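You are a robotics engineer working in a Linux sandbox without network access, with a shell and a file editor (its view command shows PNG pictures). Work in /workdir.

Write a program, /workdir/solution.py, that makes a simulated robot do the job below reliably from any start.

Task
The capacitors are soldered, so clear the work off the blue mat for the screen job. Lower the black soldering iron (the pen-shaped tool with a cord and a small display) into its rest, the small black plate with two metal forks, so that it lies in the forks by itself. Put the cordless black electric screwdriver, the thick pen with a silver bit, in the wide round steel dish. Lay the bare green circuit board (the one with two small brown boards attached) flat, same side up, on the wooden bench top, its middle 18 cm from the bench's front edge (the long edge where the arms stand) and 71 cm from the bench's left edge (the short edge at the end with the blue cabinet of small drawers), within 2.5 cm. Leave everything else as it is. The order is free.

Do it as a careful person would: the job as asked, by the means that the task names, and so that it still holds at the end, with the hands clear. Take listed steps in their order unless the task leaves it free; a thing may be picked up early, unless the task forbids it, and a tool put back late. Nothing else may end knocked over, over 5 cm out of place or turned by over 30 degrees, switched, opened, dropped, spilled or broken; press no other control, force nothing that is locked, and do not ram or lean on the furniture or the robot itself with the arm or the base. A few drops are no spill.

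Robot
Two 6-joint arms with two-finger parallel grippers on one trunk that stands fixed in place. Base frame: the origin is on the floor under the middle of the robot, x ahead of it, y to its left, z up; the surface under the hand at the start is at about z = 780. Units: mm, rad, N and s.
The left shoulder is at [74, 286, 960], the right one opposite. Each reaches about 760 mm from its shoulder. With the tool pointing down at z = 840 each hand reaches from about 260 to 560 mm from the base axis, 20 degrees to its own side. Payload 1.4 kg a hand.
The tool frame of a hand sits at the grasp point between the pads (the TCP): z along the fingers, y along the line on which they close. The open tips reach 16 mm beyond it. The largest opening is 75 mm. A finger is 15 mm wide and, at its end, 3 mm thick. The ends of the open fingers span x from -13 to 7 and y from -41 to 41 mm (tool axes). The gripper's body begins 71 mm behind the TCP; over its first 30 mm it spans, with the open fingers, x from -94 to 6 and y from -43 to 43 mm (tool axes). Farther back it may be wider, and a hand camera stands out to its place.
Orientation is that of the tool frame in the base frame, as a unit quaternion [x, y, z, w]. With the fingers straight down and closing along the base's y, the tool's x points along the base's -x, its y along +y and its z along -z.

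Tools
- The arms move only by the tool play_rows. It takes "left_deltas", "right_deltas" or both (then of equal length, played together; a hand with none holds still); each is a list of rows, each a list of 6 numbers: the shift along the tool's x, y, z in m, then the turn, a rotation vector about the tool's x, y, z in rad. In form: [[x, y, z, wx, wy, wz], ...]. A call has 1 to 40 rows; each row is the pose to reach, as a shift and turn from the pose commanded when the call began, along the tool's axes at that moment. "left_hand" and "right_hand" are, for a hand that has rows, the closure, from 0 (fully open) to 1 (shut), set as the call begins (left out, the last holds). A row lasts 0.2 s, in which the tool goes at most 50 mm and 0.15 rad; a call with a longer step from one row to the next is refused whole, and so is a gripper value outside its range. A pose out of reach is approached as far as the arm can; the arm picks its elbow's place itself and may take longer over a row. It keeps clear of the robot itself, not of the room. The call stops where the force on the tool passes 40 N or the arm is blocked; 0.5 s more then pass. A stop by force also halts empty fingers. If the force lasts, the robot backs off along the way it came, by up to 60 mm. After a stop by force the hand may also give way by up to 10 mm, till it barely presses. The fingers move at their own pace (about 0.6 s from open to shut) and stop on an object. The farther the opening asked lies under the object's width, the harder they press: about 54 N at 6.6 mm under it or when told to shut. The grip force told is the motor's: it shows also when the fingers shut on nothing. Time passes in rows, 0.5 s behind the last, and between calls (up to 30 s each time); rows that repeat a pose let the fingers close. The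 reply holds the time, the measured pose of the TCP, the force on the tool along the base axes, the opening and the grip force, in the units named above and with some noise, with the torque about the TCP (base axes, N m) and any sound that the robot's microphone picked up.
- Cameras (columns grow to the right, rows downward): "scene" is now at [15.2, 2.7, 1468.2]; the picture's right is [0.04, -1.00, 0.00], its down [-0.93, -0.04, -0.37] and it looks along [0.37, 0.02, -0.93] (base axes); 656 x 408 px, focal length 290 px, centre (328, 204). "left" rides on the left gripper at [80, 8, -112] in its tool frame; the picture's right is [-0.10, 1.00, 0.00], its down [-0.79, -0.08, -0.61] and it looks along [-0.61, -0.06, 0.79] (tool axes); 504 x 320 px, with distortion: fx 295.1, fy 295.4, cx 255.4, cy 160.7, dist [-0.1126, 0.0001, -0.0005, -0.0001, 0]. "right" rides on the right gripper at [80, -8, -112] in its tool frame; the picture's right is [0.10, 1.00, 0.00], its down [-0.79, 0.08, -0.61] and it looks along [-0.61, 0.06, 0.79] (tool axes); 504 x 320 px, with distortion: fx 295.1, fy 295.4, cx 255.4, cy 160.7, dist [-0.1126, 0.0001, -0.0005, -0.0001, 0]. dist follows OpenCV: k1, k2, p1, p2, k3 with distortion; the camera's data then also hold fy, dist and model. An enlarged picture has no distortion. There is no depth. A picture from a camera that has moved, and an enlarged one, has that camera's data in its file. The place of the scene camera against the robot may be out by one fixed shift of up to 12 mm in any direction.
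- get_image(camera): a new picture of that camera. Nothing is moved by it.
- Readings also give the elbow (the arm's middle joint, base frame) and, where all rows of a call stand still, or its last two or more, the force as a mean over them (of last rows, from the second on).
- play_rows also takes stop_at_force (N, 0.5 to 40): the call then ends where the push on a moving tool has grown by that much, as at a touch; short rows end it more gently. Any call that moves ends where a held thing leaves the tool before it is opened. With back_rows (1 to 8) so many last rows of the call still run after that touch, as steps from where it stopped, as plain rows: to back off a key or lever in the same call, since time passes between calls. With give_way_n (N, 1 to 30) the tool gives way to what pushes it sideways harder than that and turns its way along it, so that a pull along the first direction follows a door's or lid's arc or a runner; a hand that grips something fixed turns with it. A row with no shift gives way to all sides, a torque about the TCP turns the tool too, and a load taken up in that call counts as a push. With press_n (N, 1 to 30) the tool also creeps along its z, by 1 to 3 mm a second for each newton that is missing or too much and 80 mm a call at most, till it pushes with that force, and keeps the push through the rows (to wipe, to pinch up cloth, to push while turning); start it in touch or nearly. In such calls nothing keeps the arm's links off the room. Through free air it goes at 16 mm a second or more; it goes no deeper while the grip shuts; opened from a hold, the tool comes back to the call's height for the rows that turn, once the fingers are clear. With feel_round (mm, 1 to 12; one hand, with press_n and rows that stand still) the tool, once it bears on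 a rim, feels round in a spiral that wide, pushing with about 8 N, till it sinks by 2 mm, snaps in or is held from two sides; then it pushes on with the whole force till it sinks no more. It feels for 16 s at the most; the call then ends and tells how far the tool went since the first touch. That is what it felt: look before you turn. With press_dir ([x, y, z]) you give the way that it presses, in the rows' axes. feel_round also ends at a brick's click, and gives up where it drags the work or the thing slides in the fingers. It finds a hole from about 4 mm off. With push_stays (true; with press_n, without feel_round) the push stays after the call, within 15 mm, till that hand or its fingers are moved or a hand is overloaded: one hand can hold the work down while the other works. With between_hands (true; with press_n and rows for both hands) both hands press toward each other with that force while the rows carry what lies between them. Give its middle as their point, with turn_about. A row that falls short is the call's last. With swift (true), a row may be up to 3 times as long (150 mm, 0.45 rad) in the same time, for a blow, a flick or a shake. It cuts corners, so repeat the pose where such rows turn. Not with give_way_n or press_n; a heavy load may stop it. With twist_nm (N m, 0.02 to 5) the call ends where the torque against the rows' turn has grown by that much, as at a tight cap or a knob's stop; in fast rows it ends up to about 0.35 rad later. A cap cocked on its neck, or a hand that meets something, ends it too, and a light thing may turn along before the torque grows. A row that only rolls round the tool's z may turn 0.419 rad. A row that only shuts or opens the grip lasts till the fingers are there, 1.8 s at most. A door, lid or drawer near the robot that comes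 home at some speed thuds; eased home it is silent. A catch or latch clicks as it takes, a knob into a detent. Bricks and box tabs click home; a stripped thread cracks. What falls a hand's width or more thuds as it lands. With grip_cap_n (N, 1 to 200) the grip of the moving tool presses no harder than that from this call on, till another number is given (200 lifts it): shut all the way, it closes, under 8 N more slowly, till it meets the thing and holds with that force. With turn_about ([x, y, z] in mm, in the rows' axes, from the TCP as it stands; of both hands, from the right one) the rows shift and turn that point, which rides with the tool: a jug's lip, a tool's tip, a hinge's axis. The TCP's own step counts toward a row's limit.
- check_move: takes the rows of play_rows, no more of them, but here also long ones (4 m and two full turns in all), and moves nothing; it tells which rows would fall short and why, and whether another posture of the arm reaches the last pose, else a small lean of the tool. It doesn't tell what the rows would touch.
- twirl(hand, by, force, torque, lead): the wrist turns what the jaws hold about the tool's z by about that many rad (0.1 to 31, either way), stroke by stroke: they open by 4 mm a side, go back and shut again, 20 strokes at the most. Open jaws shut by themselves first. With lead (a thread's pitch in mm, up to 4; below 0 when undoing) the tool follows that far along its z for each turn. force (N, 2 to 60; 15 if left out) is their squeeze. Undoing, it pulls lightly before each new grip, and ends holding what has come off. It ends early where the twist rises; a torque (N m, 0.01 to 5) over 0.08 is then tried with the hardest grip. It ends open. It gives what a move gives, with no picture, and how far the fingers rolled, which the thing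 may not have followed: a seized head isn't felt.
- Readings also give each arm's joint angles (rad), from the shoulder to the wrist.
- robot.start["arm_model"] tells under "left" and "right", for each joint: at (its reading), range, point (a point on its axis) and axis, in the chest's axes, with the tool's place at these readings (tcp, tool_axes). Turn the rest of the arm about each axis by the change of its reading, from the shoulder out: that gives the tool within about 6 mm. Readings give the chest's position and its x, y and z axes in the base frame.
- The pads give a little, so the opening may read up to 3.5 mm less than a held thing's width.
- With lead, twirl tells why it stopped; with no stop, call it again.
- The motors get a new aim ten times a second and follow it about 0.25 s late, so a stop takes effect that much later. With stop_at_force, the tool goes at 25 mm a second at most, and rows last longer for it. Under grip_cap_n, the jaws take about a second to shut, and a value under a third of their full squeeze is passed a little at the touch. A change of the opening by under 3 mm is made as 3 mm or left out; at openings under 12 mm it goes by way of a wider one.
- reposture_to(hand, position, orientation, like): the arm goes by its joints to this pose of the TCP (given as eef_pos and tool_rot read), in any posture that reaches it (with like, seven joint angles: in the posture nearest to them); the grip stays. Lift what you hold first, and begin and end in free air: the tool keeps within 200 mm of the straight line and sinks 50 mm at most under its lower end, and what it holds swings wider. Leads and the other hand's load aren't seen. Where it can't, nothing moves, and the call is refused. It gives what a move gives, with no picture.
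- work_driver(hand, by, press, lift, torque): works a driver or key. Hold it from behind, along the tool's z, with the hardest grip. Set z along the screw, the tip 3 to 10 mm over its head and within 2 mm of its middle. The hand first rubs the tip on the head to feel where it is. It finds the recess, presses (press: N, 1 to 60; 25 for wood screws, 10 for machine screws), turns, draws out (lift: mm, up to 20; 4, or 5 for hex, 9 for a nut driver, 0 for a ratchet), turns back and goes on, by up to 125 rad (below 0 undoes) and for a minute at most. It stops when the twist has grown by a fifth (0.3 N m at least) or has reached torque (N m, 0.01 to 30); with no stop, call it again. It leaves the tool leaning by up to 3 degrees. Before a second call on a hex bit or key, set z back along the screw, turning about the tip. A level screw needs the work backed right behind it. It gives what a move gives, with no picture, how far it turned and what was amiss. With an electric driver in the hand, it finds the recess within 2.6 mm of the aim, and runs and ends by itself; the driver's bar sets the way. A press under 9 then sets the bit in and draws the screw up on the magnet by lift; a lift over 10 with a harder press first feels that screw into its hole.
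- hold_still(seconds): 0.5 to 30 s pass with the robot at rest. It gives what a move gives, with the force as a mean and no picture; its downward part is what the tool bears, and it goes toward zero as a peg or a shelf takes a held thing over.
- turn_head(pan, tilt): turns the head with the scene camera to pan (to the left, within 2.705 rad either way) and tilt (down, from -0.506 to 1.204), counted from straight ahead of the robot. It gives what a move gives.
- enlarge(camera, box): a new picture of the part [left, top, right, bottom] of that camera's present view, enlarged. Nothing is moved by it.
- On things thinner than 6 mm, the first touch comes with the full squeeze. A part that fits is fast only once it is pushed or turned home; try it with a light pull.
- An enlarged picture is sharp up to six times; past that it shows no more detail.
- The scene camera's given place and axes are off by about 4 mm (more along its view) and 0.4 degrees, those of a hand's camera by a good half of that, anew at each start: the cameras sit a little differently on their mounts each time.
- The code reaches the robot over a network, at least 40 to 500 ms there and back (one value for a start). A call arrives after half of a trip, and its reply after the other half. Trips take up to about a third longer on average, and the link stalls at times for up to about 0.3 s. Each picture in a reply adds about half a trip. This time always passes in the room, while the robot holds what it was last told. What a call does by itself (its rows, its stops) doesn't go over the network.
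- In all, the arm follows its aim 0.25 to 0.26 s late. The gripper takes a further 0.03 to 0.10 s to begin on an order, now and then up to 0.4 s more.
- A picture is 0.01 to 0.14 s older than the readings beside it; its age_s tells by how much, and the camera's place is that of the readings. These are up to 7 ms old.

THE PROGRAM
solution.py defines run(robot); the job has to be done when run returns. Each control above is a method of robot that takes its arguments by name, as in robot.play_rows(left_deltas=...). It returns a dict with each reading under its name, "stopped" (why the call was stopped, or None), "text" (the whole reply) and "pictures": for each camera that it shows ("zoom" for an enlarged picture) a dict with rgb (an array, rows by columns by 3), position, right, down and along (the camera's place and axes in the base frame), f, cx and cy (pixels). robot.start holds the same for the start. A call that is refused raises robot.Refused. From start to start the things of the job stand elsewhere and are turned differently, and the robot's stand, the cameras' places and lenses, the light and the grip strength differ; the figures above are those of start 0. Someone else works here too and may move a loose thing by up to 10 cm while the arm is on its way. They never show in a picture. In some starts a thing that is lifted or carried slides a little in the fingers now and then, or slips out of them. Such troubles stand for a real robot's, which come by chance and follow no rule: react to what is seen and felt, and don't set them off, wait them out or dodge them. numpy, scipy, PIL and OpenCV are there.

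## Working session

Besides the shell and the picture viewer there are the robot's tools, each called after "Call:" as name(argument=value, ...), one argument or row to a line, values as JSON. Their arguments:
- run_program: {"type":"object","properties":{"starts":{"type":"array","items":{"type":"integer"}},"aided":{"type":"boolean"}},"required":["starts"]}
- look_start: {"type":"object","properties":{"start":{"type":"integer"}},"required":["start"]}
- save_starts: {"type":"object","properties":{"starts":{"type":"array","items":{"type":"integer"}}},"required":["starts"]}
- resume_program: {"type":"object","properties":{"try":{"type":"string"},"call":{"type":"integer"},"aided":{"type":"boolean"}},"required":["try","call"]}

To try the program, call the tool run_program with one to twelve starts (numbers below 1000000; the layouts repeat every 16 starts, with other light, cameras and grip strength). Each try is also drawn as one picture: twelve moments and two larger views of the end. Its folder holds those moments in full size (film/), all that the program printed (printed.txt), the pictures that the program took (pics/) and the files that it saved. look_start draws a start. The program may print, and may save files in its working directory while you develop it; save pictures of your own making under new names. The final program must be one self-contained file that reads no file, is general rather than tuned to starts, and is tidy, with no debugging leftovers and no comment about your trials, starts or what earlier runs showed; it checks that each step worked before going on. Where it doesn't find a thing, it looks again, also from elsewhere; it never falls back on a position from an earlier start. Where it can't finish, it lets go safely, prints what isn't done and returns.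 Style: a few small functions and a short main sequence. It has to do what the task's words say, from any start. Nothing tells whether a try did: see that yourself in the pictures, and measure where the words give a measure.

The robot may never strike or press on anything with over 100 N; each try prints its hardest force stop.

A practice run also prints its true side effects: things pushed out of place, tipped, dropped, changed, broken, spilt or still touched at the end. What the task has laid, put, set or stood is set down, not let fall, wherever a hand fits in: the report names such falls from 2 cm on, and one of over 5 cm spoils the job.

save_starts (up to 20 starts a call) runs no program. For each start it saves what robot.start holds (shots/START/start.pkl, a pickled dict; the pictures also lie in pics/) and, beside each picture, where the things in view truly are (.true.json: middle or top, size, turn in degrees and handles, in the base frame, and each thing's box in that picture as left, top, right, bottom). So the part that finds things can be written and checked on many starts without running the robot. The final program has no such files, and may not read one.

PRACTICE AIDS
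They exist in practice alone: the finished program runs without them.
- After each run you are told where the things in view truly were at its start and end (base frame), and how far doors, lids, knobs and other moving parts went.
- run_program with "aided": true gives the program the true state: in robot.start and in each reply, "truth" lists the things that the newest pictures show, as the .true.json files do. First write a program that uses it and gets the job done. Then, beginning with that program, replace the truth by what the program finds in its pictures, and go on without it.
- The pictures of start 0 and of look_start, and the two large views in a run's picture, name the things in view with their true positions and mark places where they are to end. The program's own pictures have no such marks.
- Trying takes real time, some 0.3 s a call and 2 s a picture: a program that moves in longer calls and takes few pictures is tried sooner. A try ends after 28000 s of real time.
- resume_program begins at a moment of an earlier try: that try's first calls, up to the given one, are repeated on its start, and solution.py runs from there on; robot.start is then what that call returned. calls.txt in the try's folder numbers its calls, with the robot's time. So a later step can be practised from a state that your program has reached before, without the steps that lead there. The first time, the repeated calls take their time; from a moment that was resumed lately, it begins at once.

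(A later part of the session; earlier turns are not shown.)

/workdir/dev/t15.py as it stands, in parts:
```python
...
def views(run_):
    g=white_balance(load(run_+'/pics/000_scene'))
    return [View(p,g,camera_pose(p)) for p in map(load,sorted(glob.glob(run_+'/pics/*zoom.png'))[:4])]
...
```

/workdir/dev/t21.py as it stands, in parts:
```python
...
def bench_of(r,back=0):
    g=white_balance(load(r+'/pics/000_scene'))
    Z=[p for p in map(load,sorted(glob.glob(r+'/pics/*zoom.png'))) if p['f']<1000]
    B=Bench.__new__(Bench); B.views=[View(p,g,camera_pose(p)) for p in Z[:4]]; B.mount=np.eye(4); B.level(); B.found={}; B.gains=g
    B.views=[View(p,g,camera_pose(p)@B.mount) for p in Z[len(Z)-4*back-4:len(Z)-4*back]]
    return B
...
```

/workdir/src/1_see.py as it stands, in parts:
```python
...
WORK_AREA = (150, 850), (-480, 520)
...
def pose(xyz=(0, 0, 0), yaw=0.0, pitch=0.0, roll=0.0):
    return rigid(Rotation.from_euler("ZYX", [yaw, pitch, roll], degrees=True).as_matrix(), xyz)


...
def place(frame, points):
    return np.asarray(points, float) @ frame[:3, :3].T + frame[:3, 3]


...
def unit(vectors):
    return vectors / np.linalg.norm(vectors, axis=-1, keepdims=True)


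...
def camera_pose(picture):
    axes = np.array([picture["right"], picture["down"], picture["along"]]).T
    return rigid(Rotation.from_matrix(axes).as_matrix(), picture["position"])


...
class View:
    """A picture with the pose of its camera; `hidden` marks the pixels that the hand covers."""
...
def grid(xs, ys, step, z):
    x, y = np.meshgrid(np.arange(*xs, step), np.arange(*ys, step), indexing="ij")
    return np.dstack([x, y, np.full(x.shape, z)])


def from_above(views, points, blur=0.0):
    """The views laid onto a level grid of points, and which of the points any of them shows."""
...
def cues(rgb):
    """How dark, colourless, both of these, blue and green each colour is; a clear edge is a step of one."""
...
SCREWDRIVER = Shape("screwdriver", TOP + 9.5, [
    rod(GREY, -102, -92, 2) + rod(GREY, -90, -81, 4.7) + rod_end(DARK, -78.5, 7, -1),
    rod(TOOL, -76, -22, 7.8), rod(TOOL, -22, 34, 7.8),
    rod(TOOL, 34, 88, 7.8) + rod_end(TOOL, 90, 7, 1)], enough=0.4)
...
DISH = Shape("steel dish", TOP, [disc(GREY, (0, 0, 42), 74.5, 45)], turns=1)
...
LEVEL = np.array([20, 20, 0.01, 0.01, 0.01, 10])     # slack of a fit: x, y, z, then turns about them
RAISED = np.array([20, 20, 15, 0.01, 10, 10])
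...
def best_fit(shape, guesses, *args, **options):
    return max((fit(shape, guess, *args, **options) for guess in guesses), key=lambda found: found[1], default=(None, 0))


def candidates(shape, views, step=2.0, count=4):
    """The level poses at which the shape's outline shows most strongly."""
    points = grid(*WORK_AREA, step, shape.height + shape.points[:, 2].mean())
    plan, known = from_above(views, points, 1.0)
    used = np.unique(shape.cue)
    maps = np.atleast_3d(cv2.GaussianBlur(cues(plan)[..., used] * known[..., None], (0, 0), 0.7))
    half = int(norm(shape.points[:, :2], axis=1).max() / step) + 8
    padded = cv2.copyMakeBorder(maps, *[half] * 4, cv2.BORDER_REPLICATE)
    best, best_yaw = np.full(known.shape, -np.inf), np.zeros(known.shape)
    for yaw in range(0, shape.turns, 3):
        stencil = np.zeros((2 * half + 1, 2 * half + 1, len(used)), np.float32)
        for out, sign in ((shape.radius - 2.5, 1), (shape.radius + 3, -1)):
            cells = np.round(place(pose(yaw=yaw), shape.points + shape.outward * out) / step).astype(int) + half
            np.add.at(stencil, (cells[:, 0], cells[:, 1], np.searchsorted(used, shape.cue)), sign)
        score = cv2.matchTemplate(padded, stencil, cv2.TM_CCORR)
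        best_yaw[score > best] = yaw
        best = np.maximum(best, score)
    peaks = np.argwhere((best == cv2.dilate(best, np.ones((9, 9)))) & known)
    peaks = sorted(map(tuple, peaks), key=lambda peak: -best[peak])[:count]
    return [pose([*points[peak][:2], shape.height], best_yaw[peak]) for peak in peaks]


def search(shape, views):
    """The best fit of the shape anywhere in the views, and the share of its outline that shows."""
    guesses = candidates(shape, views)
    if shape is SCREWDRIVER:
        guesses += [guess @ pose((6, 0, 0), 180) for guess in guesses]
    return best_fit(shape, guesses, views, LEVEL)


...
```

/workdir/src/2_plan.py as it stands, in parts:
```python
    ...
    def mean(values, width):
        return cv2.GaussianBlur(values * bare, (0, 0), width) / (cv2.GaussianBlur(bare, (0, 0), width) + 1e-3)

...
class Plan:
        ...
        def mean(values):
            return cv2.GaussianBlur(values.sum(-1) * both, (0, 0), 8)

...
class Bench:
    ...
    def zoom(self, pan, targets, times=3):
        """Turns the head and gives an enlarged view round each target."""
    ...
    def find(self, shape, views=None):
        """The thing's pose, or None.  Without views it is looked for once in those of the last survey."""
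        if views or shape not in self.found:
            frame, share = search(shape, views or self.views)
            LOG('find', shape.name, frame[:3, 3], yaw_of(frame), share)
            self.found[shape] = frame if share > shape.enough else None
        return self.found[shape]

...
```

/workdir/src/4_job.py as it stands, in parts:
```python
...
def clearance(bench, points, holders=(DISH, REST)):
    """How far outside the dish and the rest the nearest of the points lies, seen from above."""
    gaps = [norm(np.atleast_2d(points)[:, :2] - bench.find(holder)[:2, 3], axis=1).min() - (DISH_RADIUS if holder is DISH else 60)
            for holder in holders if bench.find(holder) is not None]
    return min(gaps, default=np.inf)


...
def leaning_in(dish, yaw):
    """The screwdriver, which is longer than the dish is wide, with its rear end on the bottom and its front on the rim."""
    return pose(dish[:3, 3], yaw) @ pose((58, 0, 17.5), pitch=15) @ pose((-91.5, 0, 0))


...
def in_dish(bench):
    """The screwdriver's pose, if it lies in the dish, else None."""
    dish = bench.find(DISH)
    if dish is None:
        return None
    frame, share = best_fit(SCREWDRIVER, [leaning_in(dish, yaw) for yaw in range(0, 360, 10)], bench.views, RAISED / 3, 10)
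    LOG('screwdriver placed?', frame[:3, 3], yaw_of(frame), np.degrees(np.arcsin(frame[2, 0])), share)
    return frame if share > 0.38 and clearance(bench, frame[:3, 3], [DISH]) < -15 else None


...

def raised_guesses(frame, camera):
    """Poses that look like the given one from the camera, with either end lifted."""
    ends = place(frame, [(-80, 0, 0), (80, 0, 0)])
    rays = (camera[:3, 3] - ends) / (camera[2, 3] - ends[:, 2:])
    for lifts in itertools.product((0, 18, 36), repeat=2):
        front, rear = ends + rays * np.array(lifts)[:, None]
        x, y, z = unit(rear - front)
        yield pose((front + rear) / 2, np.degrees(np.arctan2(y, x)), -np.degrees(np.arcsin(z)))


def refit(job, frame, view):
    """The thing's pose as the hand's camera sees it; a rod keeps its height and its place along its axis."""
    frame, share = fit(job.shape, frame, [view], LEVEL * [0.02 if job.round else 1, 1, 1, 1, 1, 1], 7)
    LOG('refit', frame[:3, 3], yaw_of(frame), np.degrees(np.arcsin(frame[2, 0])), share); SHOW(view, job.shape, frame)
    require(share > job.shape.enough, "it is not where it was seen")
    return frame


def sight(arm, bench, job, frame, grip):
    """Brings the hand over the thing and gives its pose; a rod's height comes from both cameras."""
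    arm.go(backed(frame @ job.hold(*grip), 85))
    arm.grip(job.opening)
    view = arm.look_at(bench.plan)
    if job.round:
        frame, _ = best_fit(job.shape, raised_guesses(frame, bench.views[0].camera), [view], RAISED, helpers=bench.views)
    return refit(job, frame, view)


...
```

View /workdir/v/a.png

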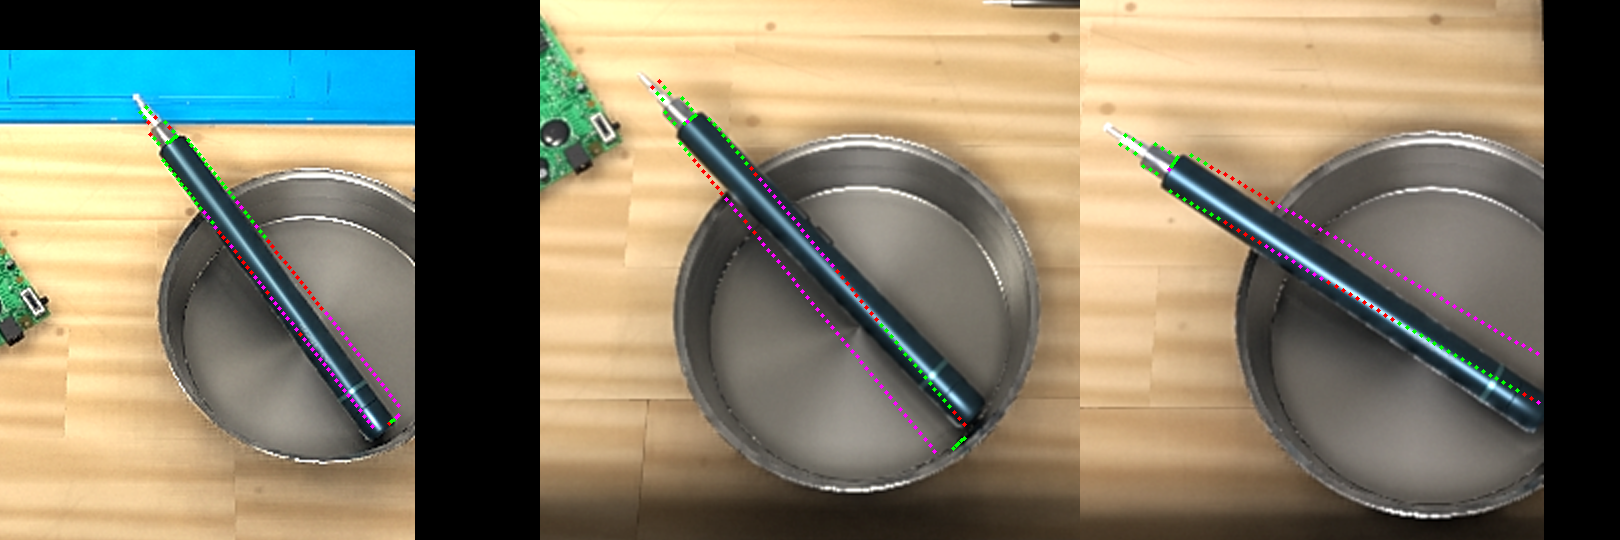

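```bash
cd /workdir && python3 - <<'EOF'
def sub(fn, a, b):
    s=open(fn).read(); assert s.count(a)==1,(fn,a,s.count(a)); open(fn,'w').write(s.replace(a,b))
sub('src/1_see.py','''def candidates(shape, views, step=2.0, count=4):
    """The level poses at which the shape's outline shows most strongly."""
    points = grid(*WORK_AREA, step,''','''def candidates(shape, views, area=WORK_AREA, step=2.0, count=4):
    """The level poses at which the shape's outline shows most strongly."""
    points = grid(*area, step,''')
sub('src/1_see.py','''    return [pose([*points[peak][:2], shape.height], best_yaw[peak]) for peak in peaks]


def search(shape, views):
    """The best fit of the shape anywhere in the views, and the share of its outline that shows."""
    guesses = candidates(shape, views)
    if shape is SCREWDRIVER:
        guesses += [guess @ pose((6, 0, 0), 180) for guess in guesses]
    return best_fit(shape, guesses, views, LEVEL)
''','''    poses = [pose([*points[peak][:2], shape.height], best_yaw[peak]) for peak in peaks]
    return poses + [guess @ pose((6, 0, 0), 180) for guess in poses if shape is SCREWDRIVER]


def propped(frame, camera, lifts):
    """The pose of a rod that looks like the given one from the camera, with its front and rear lifted by so much."""
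    ends = place(frame, [(-80, 0, 0), (80, 0, 0)])
    front, rear = ends + (camera[:3, 3] - ends) / (camera[2, 3] - ends[:, 2:]) * np.array(lifts)[:, None]
    x, y, z = unit(rear - front)
    return pose((front + rear) / 2, np.degrees(np.arctan2(y, x)), -np.degrees(np.arcsin(z)))
''')
sub('src/2_plan.py','frame, share = search(shape, views or self.views)','frame, share = best_fit(shape, candidates(shape, views or self.views), views or self.views, LEVEL)')
s=open('src/4_job.py').read()
i=s.index('def raised_guesses'); j=s.index('def refit')
open('src/4_job.py','w').write(s[:i]+s[j:])
sub('src/4_job.py','''        frame, _ = best_fit(job.shape, raised_guesses(frame, bench.views[0].camera), [view], RAISED, helpers=bench.views)
''','''        guesses = [propped(frame, bench.views[0].camera, lifts) for lifts in itertools.product((0, 18, 36), repeat=2)]
        frame, _ = best_fit(job.shape, guesses, [view], RAISED, helpers=bench.views)
''')
sub('src/4_job.py','''    frame, share = best_fit(SCREWDRIVER, [leaning_in(dish, yaw) for yaw in range(0, 360, 10)], bench.views, RAISED / 3, 10)
''','''    flat = candidates(SCREWDRIVER, bench.views, dish[:2, 3:] + [-150, 150])
    frame, share = best_fit(SCREWDRIVER, [propped(guess, bench.views[0].camera, (49, 14)) for guess in flat], bench.views, LEVEL, 5)
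''')
sub('src/4_job.py','''    return frame if share > 0.38 and clearance(bench, frame[:3, 3], [DISH]) < -15 else None
''','''    inside = share > 0.38 and all(clearance(bench, place(frame, (along, 0, 0)), [DISH]) < 0 for along in (-10, 86))
    return frame if inside else None
''')
EOF
cat >> dev/off.py <<'EOF'
def search(shape,views,slack=LEVEL): return best_fit(shape,candidates(shape,views),views,slack)
EOF
cat > dev/t22.py <<'EOF'
exec(open('/workdir/dev/t21.py').read().split("if __name__")[0])
for r in sys.argv[1:]:
    B=bench_of(r); t=time.time(); out=[]
    LOG=lambda *a: out.append(a) if a[0].startswith('screwdriver pl') else None
    f=in_dish(B); a=out[0]
    print(r[5:],f is not None,a[1],'%.1f %.1f share %.2f'%a[2:], 'rear r %.0f'%(clearance(B,place(f,(86,0,0)),[DISH])+75) if f is not None else '','%.1fs'%(time.time()-t),end=' | ')
    LOG=lambda *a:None
    B.views=[View(p,B.gains,camera_pose(p)@B.mount) for p in map(load,sorted(glob.glob(r+'/pics/*zoom.png'))[:4])]
    LOG=lambda *a: out.append(a) if a[0].startswith('screwdriver pl') else None
    f=in_dish(B); print('empty:',f is not None,'%.2f'%out[-1][-1])
EOF
python3 dev/t22.py runs/015_start* runs/014_start{3,22,9,16,17,11,12} runs/010_start6
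```

```text
015_start28 False [138.64 -14.18 821.  ] 87.8 -13.0 share 0.00  1.8s | empty: False 0.00
015_start32 False [ 399.83 -195.78  822.19] 79.4 -13.7 share 0.50  1.6s | empty: False 0.24
015_start33 False [251.42  28.3  820.44] -133.2 -13.7 share 0.26  1.4s | empty: False 0.00
015_start35 True [343.05  25.41 819.37] -135.3 -14.1 share 0.61 rear r 45 1.7s | empty: False 0.31
015_start38 True [336.01 -29.3  819.66] -134.1 -13.9 share 0.59 rear r 43 1.6s | empty: False 0.18
015_start7 True [279.13  35.46 820.3 ] -120.2 -13.7 share 0.62 rear r 36 1.6s | empty: False 0.15
014_start3 False [ 399.79 -148.98  820.77] 80.9 -13.5 share 0.53  1.6s | empty: False 0.21
014_start22 True [326.04 -35.44 819.72] -135.1 -13.9 share 0.58 rear r 41 1.7s | empty: False 0.18
014_start9 False [307.31  52.54 821.55] 38.4 -11.9 share 0.31  1.5s | empty: False 0.19
014_start16 True [373.97 -13.29 821.11] -134.5 -14.1 share 0.64 rear r 45 1.6s | empty: False 0.23
014_start17 True [272.54  47.07 819.27] -119.5 -13.7 share 0.89 rear r 51 1.5s | empty: False 0.04
014_start11 False [393.52 -77.62 821.  ] -175.3 -14.7 share 0.10  1.8s | empty: False 0.00
014_start12 False [ 353.82 -188.13  822.49] -84.1 -12.1 share 0.15  1.5s | empty: False 0.00
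010_start6 True [302.23 -37.75 820.49] -72.1 -12.4 share 0.79 rear r 61 1.5s | empty: False 0.18
```

```bash
cd /workdir && python3 - <<'EOF'
def sub(fn, a, b):
    s=open(fn).read(); assert s.count(a)==1,(fn,a,s.count(a)); open(fn,'w').write(s.replace(a,b))
sub('src/1_see.py','''def candidates(shape, views, area=WORK_AREA, step=2.0, count=4):
    """The level poses at which the shape's outline shows most strongly."""
    points = grid(*area, step,''','''def strongest(shape, guesses, views, count=4):
    """Those of the guesses at which the shape's outline shows most strongly."""
    def cue_beside(offset):
        points = np.array([place(guess, shape.points + shape.outward * (shape.radius + offset)) for guess in guesses])
        return cues(from_above(views, points, 0.7)[0])[:, np.arange(len(shape.cue)), shape.cue]

    scores = np.clip(cue_beside(-2) - cue_beside(2.5), -0.4, 0.4).mean(1)
    return [guesses[index] for index in np.argsort(-scores)[:count]]


def candidates(shape, views, step=2.0, count=4):
    """The level poses at which the shape's outline shows most strongly."""
    points = grid(*WORK_AREA, step,''')
sub('src/4_job.py','''    flat = candidates(SCREWDRIVER, bench.views, dish[:2, 3:] + [-150, 150])
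    frame, share = best_fit(SCREWDRIVER, [propped(guess, bench.views[0].camera, (49, 14)) for guess in flat], bench.views, LEVEL, 5)
''','''    shifts = [pose((along, aside, 0)) for along in (-14, -7, 0, 7) for aside in range(-18, 19, 3)]
    guesses = [leaning_in(dish, yaw) @ shift for yaw in range(0, 360, 2) for shift in shifts]
    frame, share = best_fit(SCREWDRIVER, strongest(SCREWDRIVER, guesses, bench.views), bench.views, LEVEL, 5)
''')
sub('src/4_job.py','''    inside = share > 0.38 and all(clearance(bench, place(frame, (along, 0, 0)), [DISH]) < 0 for along in (-10, 86))
    return frame if inside else None
''','''    return frame if share > 0.38 and clearance(bench, place(frame, (86, 0, 0)), [DISH]) < 0 else None
''')
EOF
python3 dev/t22.py runs/015_start* runs/014_start{3,22,9,16,17,11,12} runs/010_start6
```

```text
015_start28 True [268.05 -32.83 821.94] -117.9 -15.0 share 0.92 rear r 50 2.2s | empty: False 0.07
015_start32 True [351.56 -29.12 820.57] -142.7 -15.0 share 0.91 rear r 56 2.1s | empty: False 0.05
015_start33 True [285.1   45.43 820.01] -132.7 -15.0 share 0.82 rear r 57 2.3s | empty: False 0.01
015_start35 True [333.94  17.85 820.33] -135.1 -15.0 share 0.80 rear r 56 2.3s | empty: False 0.06
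015_start38 True [326.96 -36.66 820.87] -133.8 -15.0 share 0.73 rear r 54 2.1s | empty: False 0.02
015_start7 True [271.73  25.68 822.52] -119.8 -15.0 share 0.77 rear r 48 1.9s | empty: False 0.07
014_start3 True [334.79  10.06 820.59] -134.2 -15.0 share 0.68 rear r 55 2.2s | empty: False 0.05
014_start22 True [316.59 -42.74 821.36] -134.8 -15.0 share 0.71 rear r 52 2.3s | empty: False 0.02
014_start9 True [296.88  42.92 820.02] -135.5 -15.0 share 0.82 rear r 57 2.2s | empty: False 0.01
014_start16 True [365.93 -20.53 820.36] -134.2 -15.0 share 0.78 rear r 56 2.0s | empty: False 0.06
014_start17 True [271.76  47.08 821.67] -119.1 -15.0 share 0.85 rear r 51 2.1s | empty: False 0.07
014_start11 True [284.12  27.7  821.81] -118.8 -15.0 share 0.78 rear r 50 2.3s | empty: False 0.05
014_start12 True [258.01 -35.29 822.99] -120.0 -15.0 share 0.93 rear r 46 2.3s | empty: False 0.07
010_start6 True [302.52 -37.15 819.4 ] -71.1 -15.0 share 0.80 rear r 59 2.2s | empty: False 0.02
```

```bash
cd /workdir && wc -l src/* && cat src/1_see.py
```

```text
  331 src/1_see.py
  155 src/2_plan.py
  209 src/3_arm.py
  365 src/4_job.py
 1060 total
"""Clears the blue mat: iron into its rest, screwdriver into the dish, circuit board onto the bench.

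The scene camera's pictures are laid out as a plan of the bench.  Things are found by fitting their
outlines to pictures, and a hand learns where it truly is by matching its own picture to the plan.
Lengths are in mm, angles in degrees, poses are 4 x 4 matrices in the base frame.
"""
import contextlib
import itertools

import cv2
import numpy as np
from scipy.ndimage import gaussian_filter1d
from scipy.spatial.transform import Rotation

TOP = 780.0                        # height of the bench top
FROM_FRONT, FROM_LEFT = 180.0, 710.0
WORK_AREA = (150, 850), (-480, 520)
WOOD = np.array([195.0, 162.0, 120.0])    # pictures are balanced so that the bench has this colour


class Trouble(Exception):
    """A step did not work; the message tells why."""


def require(condition, otherwise):
    if not condition:
        raise Trouble(otherwise)


# ---------------------------------------------------------------- poses

def pose(xyz=(0, 0, 0), yaw=0.0, pitch=0.0, roll=0.0):
    return rigid(Rotation.from_euler("ZYX", [yaw, pitch, roll], degrees=True).as_matrix(), xyz)


def rigid(axes, xyz):
    result = np.eye(4)
    result[:3, :3], result[:3, 3] = axes, xyz
    return result


def place(frame, points):
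    return np.asarray(points, float) @ frame[:3, :3].T + frame[:3, 3]


def shifted(frame, shift):
    return pose(shift) @ frame


def twisted(frame, twist):
    """The frame, shifted by twist[:3] and turned about its origin by twist[3:] (rad, base axes)."""
    return rigid(Rotation.from_rotvec(twist[3:]).as_matrix() @ frame[:3, :3], frame[:3, 3] + twist[:3])


def twist_to(frame, goal):
    turn = Rotation.from_matrix(goal[:3, :3] @ frame[:3, :3].T).as_rotvec()
    return np.r_[goal[:3, 3] - frame[:3, 3], turn]


def yaw_of(frame):
    return np.degrees(np.arctan2(frame[1, 0], frame[0, 0]))


def unit(vectors):
    return vectors / np.linalg.norm(vectors, axis=-1, keepdims=True)


inverse, norm = np.linalg.inv, np.linalg.norm


# ---------------------------------------------------------------- pictures

def camera_pose(picture):
    axes = np.array([picture["right"], picture["down"], picture["along"]]).T
    return rigid(Rotation.from_matrix(axes).as_matrix(), picture["position"])


def white_balance(picture):
    """The gains that give the bench its usual colour in this camera."""
    rgb = cv2.GaussianBlur(picture["rgb"], (0, 0), 2).reshape(-1, 3).astype(float)
    r, g, b = rgb.T
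    return WOOD / np.median(rgb[(r - b > 0.17 * r) & (r - b < 0.6 * r) & (r > 0.97 * g) & (r > 70)], axis=0)


class View:
    """A picture with the pose of its camera; `hidden` marks the pixels that the hand covers."""

    def __init__(self, picture, gains, camera):
        self.rgb = (picture["rgb"] * gains).astype(np.float32)
        self.hidden = np.zeros(self.rgb.shape[:2], np.uint8)
        self.camera = camera
        self.focal = np.array([picture["f"], picture.get("fy", picture["f"])])
        self.centre = np.array([picture["cx"], picture["cy"]]) - 0.5
        self.bend = picture["dist"][0] if "dist" in picture else 0.0

    def pixels(self, points):
        local = place(inverse(self.camera), points)
        flat = local[..., :2] / np.maximum(local[..., 2:], 1e-3)
        square = np.minimum((flat ** 2).sum(-1, keepdims=True), 2.5)
        return flat * (1 + self.bend * square) * self.focal + self.centre

    def hide(self, corners):
        """Marks the pixels that a convex body with these corners covers."""
        cv2.fillConvexPoly(self.hidden, cv2.convexHull(self.pixels(corners).round().astype(np.int32)), 1)

    def colours(self, pixels, blur=0.0):
        """The colours at a grid of pixels, and which of these are in view."""
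        at = pixels.clip(-9, 9999).astype(np.float32)
        rgb = cv2.GaussianBlur(self.rgb, (0, 0), blur) if blur else self.rgb
        seen = cv2.remap(self.hidden, at, None, cv2.INTER_NEAREST, borderValue=1) == 0
        return cv2.remap(rgb, at, None, cv2.INTER_LINEAR, borderMode=cv2.BORDER_REPLICATE), seen


def grid(xs, ys, step, z):
    x, y = np.meshgrid(np.arange(*xs, step), np.arange(*ys, step), indexing="ij")
    return np.dstack([x, y, np.full(x.shape, z)])


def from_above(views, points, blur=0.0):
    """The views laid onto a level grid of points, and which of the points any of them shows."""
    plan, known = np.zeros(points.shape, np.float32), np.zeros(points.shape[:2], bool)
    for view in views:
        rgb, seen = view.colours(view.pixels(points), blur)
        plan[seen] = rgb[seen]
        known |= seen
    return plan, known


DARK, GREY, TOOL, BLUE, GREEN = range(5)


def cues(rgb):
    """How dark, colourless, both of these, blue and green each colour is; a clear edge is a step of one."""
    r, g, b = np.moveaxis(rgb, -1, 0)
    hue = (b - r) / (b + r + 10)
    dark = np.clip(np.log(190 / (rgb.max(-1) + 8)) / 1.2, 0, 1.5)
    grey = np.clip(np.minimum((0.85 - hue) / 0.7, (hue + 0.23) / 0.2), 0, 1)
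    green = np.clip((g - np.maximum(r, b)) / (0.4 * g + 10), -0.5, 0.5)
    return np.stack([dark, grey, 0.7 * dark + 0.5 * grey, np.clip((b - r) / 170, 0, 1), green], -1)


def is_wood(rgb):
    r, g, b = np.moveaxis(rgb, -1, 0)
    return (r - b > 0.17 * r) & (r - b < 0.62 * r) & (r > g) & (r > 45)


def is_mat(rgb):
    r, g, b = np.moveaxis(rgb, -1, 0)
    return (b - r > 0.5 * b) & (b > 75) & (b > g)


# ---------------------------------------------------------------- outlines of things

def edge(cue, *corners, radius=0.0, rise=0.0, spacing=3.0):
    """Probes along a line whose outside lies to the right, seen from above.

    The outline shows `radius` beside the line of a round piece, and `rise` above or below the
    line of an upright face, at its top from behind and at its foot from the front.
    """
    probes = []
    for start, end in zip(np.array(corners[:-1], float), np.array(corners[1:], float)):
        count = max(2, int(norm(end - start) / spacing))
        probes += [[*(start + (end - start) * (i + 0.5) / count), *unit(end - start), radius, rise, cue]
                   for i in range(count)]
    return probes


def rod(cue, start, end, radius):
    return edge(cue, (start, 0, 0), (end, 0, 0), (start, 0, 0), radius=radius)


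def rod_end(cue, x, radius, facing):
    return edge(cue, (x, -facing * radius / 2, 0), (x, facing * radius / 2, 0), rise=0.9 * radius, spacing=1.2)


def plate(cue, length, width, z, rise, spacing):
    corners = [(-length / 2, -width / 2, z), (length / 2, -width / 2, z), (length / 2, width / 2, z), (-length / 2, width / 2, z)]
    return [edge(cue, corners[i - 1], corners[i], rise=rise, spacing=spacing) for i in range(4)]


def disc(cue, centre, radius, sides):
    angles = np.linspace(0, 2 * np.pi, sides + 1)
    return edge(cue, *(centre + radius * np.c_[np.cos(angles), np.sin(angles), 0 * angles]))


class Shape:
    """A thing's outline in parts, `enough` of which has to show; `height` is that of its origin at rest."""

    def __init__(self, name, height, parts, turns=360, enough=0.6):
        self.name, self.height, self.turns, self.enough = name, height, turns, enough
        probes = np.vstack(parts)
        self.points, self.tangent, self.radius, self.rise = probes[:, :3], probes[:, 3:6], probes[:, 6:7], probes[:, 7]
        self.outward = np.cross(self.tangent, [0, 0, 1])
        self.cue = probes[:, 8].astype(int)
        self.parts = np.split(np.arange(len(probes)), np.cumsum([len(part) for part in parts])[:-1])

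    def outline(self, frame, view):
        """The points at which the view should show the probes."""
        sight = self.points - place(inverse(frame), view.camera[:3, 3])
        points = self.points + self.radius * unit(np.cross(sight, self.tangent))
        points[:, 2] += self.rise * np.sign((self.outward * sight).sum(1))
        return place(frame, points)


IRON = Shape("soldering iron", TOP + 9, [
    rod(GREY, -93, -50, 2.7) + rod(GREY, -48, -32, 2.1),
    rod(TOOL, -17, 35, 7.4) + rod_end(DARK, -19, 7, -1),
    rod(TOOL, 35, 87, 7.7)], enough=0.4)
SCREWDRIVER = Shape("screwdriver", TOP + 9.5, [
    rod(GREY, -102, -92, 2) + rod(GREY, -90, -81, 4.7) + rod_end(DARK, -78.5, 7, -1),
    rod(TOOL, -76, -22, 7.8), rod(TOOL, -22, 34, 7.8),
    rod(TOOL, 34, 88, 7.8) + rod_end(TOOL, 90, 7, 1)], enough=0.4)
BOARD = Shape("circuit board", TOP + 7, [
    edge(GREEN, (-20, 42.3, 0), (-33.4, 42.3, 0), (-33.4, 32, 0)) + edge(GREEN, (-33.4, 10, 0), (-33.4, -15, 0))
    + edge(GREEN, (-3, -40, 0), (20, -40, 0)) + edge(GREEN, (47, -19, 0), (47, -9, 0)) + edge(GREEN, (47, 6, 0), (47, 30, 0)),
    edge(DARK, (-28.3, 29, 3.5), (-28.3, -24, 3.5), rise=3.5) + edge(DARK, (-5.5, -6, 3.5), (-5.5, 10, 3.5), rise=3.5),
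    disc(DARK, (18.5, 9.5, 0.3), 7.6, 8) + disc(DARK, (23, -19, 0.3), 7.4, 8)])
REST = Shape("iron's rest", TOP, plate(TOOL, 99, 59, 3.5, 2, 4), turns=180)
DISH = Shape("steel dish", TOP, [disc(GREY, (0, 0, 42), 74.5, 45)], turns=1)
MAT = Shape("blue mat", TOP + 2, plate(BLUE, 304.5, 405, 0, 1, 8), turns=180)
FINGERS = Shape("fingers", 0, [
    edge(DARK, (60, -45, 6), (46, -13, 6), (44, -5, 6), (41.2, 15, 6), (37.5, 15.8, 6), (37.5, 15.5, -4), (37.5, 5.7, -14.7), (37.5, -11, -27), spacing=2),
    edge(DARK, (-37.5, -11, -27), (-37.5, 5.7, -14.7), (-37.5, 15.5, -4), (-37.5, 15.8, 6), (-41.2, 15, 6), (-44, -5, 6), (-46, -13, 6), (-60, -45, 6), spacing=2)])
FINGERS_IN_TOOL = rigid([[0, 0, 1], [1, 0, 0], [0, 1, 0]], (0, 0, 0))

LEVEL = np.array([20, 20, 0.01, 0.01, 0.01, 10])     # slack of a fit: x, y, z, then turns about them
RAISED = np.array([20, 20, 15, 0.01, 10, 10])


def find_edges(shape, frame, view, reach):
    """For each probe the best step within reach: its pixel, normal in mm per pixel, strength and visibility."""
    points = shape.outline(frame, view)
    at = view.pixels(points)
    normal = unit((view.pixels(points + shape.tangent @ frame[:3, :3].T) - at)[:, ::-1] * [-1, 1] + 1e-9)
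    scale = view.focal[0] / place(inverse(view.camera), points)[:, 2:].clip(10)
    steps = np.arange(-reach - 2, reach + 2.01, 0.25)
    line = at[:, None] + steps[:, None] * (normal * scale)[:, None]
    rgb, seen = view.colours(line)
    rows = np.arange(len(points))
    kernel = np.sin(np.linspace(-np.pi, np.pi, 17))
    windows = np.lib.stride_tricks.sliding_window_view
    drop = windows(cues(rgb)[rows, :, shape.cue], 17, axis=1) @ (-2 * kernel / np.abs(kernel).sum())
    drop *= windows(seen, 17, axis=1).all(-1)
    best = (drop * (1 - 0.3 * (steps[8:-8] / reach) ** 2)).argmax(1)
    return line[rows, best + 8], normal / scale, drop[rows, best], seen[:, np.abs(steps) < 3].all(1)


def fit(shape, guess, views, slack, reach=8.0, helpers=()):
    """The pose near the guess that best fits the views and helpers, and the share of the outline that the views bear out."""
    def posed(change):
        return guess @ twisted(np.eye(4), np.r_[change[:3], np.radians(change[3:])])

    def misses(change):
        return np.array([((view.pixels(shape.outline(posed(change), view)) - at) * normal).sum(1)
                         for view, at, normal in zip([*views, *helpers], pixels, normals)])

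    change = np.zeros(6)
    for span in (reach, reach / 2 + 1, 2.5):
        found = [find_edges(shape, posed(change), view, span) for view in [*views, *helpers]]
        pixels, normals, drops, seen = map(np.array, zip(*found))
        for _ in range(4):
            miss = misses(change).ravel()
            effect = np.array([(misses(change + nudge).ravel() - miss) / 0.01 for nudge in 0.01 * np.eye(6)])
            weighted = effect * (seen * np.clip(drops / 0.4 - 0.25, 0, 1)).ravel() / (1 + (4 * miss / span) ** 2)
            change -= np.linalg.solve(weighted @ effect.T + np.diag(slack ** -2.0), weighted @ miss + change / slack ** 2)
    good = (seen & (drops > 0.18) & (np.abs(misses(change)) < 1.6))[:len(views)].any(0)
    seen = seen[:len(views)].any(0)
    shares = [good[part].sum() / seen[part].sum() for part in shape.parts if seen[part].mean() > 0.3] or [0.0]
    return posed(change), (min(shares) + np.mean(shares)) / 2 * min(seen.mean() / 0.35, 1)


def best_fit(shape, guesses, *args, **options):
    return max((fit(shape, guess, *args, **options) for guess in guesses), key=lambda found: found[1], default=(None, 0))


def strongest(shape, guesses, views, count=4):
    """Those of the guesses at which the shape's outline shows most strongly."""
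    def cue_beside(offset):
        points = np.array([place(guess, shape.points + shape.outward * (shape.radius + offset)) for guess in guesses])
        return cues(from_above(views, points, 0.7)[0])[:, np.arange(len(shape.cue)), shape.cue]

    scores = np.clip(cue_beside(-2) - cue_beside(2.5), -0.4, 0.4).mean(1)
    return [guesses[index] for index in np.argsort(-scores)[:count]]


def candidates(shape, views, step=2.0, count=4):
    """The level poses at which the shape's outline shows most strongly."""
    points = grid(*WORK_AREA, step, shape.height + shape.points[:, 2].mean())
    plan, known = from_above(views, points, 1.0)
    used = np.unique(shape.cue)
    maps = np.atleast_3d(cv2.GaussianBlur(cues(plan)[..., used] * known[..., None], (0, 0), 0.7))
    half = int(norm(shape.points[:, :2], axis=1).max() / step) + 8
    padded = cv2.copyMakeBorder(maps, *[half] * 4, cv2.BORDER_REPLICATE)
    best, best_yaw = np.full(known.shape, -np.inf), np.zeros(known.shape)
    for yaw in range(0, shape.turns, 3):
        stencil = np.zeros((2 * half + 1, 2 * half + 1, len(used)), np.float32)
        for out, sign in ((shape.radius - 2.5, 1), (shape.radius + 3, -1)):
            cells = np.round(place(pose(yaw=yaw), shape.points + shape.outward * out) / step).astype(int) + half
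            np.add.at(stencil, (cells[:, 0], cells[:, 1], np.searchsorted(used, shape.cue)), sign)
        score = cv2.matchTemplate(padded, stencil, cv2.TM_CCORR)
        best_yaw[score > best] = yaw
        best = np.maximum(best, score)
    peaks = np.argwhere((best == cv2.dilate(best, np.ones((9, 9)))) & known)
    peaks = sorted(map(tuple, peaks), key=lambda peak: -best[peak])[:count]
    poses = [pose([*points[peak][:2], shape.height], best_yaw[peak]) for peak in peaks]
    return poses + [guess @ pose((6, 0, 0), 180) for guess in poses if shape is SCREWDRIVER]


def propped(frame, camera, lifts):
    """The pose of a rod that looks like the given one from the camera, with its front and rear lifted by so much."""
    ends = place(frame, [(-80, 0, 0), (80, 0, 0)])
    front, rear = ends + (camera[:3, 3] - ends) / (camera[2, 3] - ends[:, 2:]) * np.array(lifts)[:, None]
    x, y, z = unit(rear - front)
    return pose((front + rear) / 2, np.degrees(np.arctan2(y, x)), -np.degrees(np.arcsin(z)))


def roll_of(frame, view):
    """By how much the screwdriver has rolled from lying with its keys to the side.

    The keys, and the lettering opposite them, show as grey on the bluish body.
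    """
    along, around = np.arange(-70, 62, 0.5), np.radians(np.arange(-180, 180, 5))
    normals = np.c_[0 * around, -np.sin(around), np.cos(around)] @ frame[:3, :3].T
    rgb, _ = view.colours(view.pixels(place(frame, along[:, None, None] * [1, 0, 0]) + 7.8 * normals))
    hue = (rgb[..., 2] - rgb[..., 0]) / (rgb[..., 2] + rgb[..., 0] + 10)
    facing = np.clip(3 * normals @ unit(view.camera[:3, 3] - frame[:3, 3]) - 0.6, 0, 1)
    keys, lettering = (((np.median(hue, axis=0) - hue)[(start < along) & (along < end)].mean(0) * facing)
                       for start, end in ((-23, 1), (29, 51)))
    score = gaussian_filter1d(np.roll(keys, -18) + np.roll(lettering, 18), 2, mode="wrap")
    LOG('roll', np.degrees(around[score.argmax()]), score.max() * 100)
    return np.degrees(around[score.argmax()]) if score.max() > 0.02 else 0.0
```

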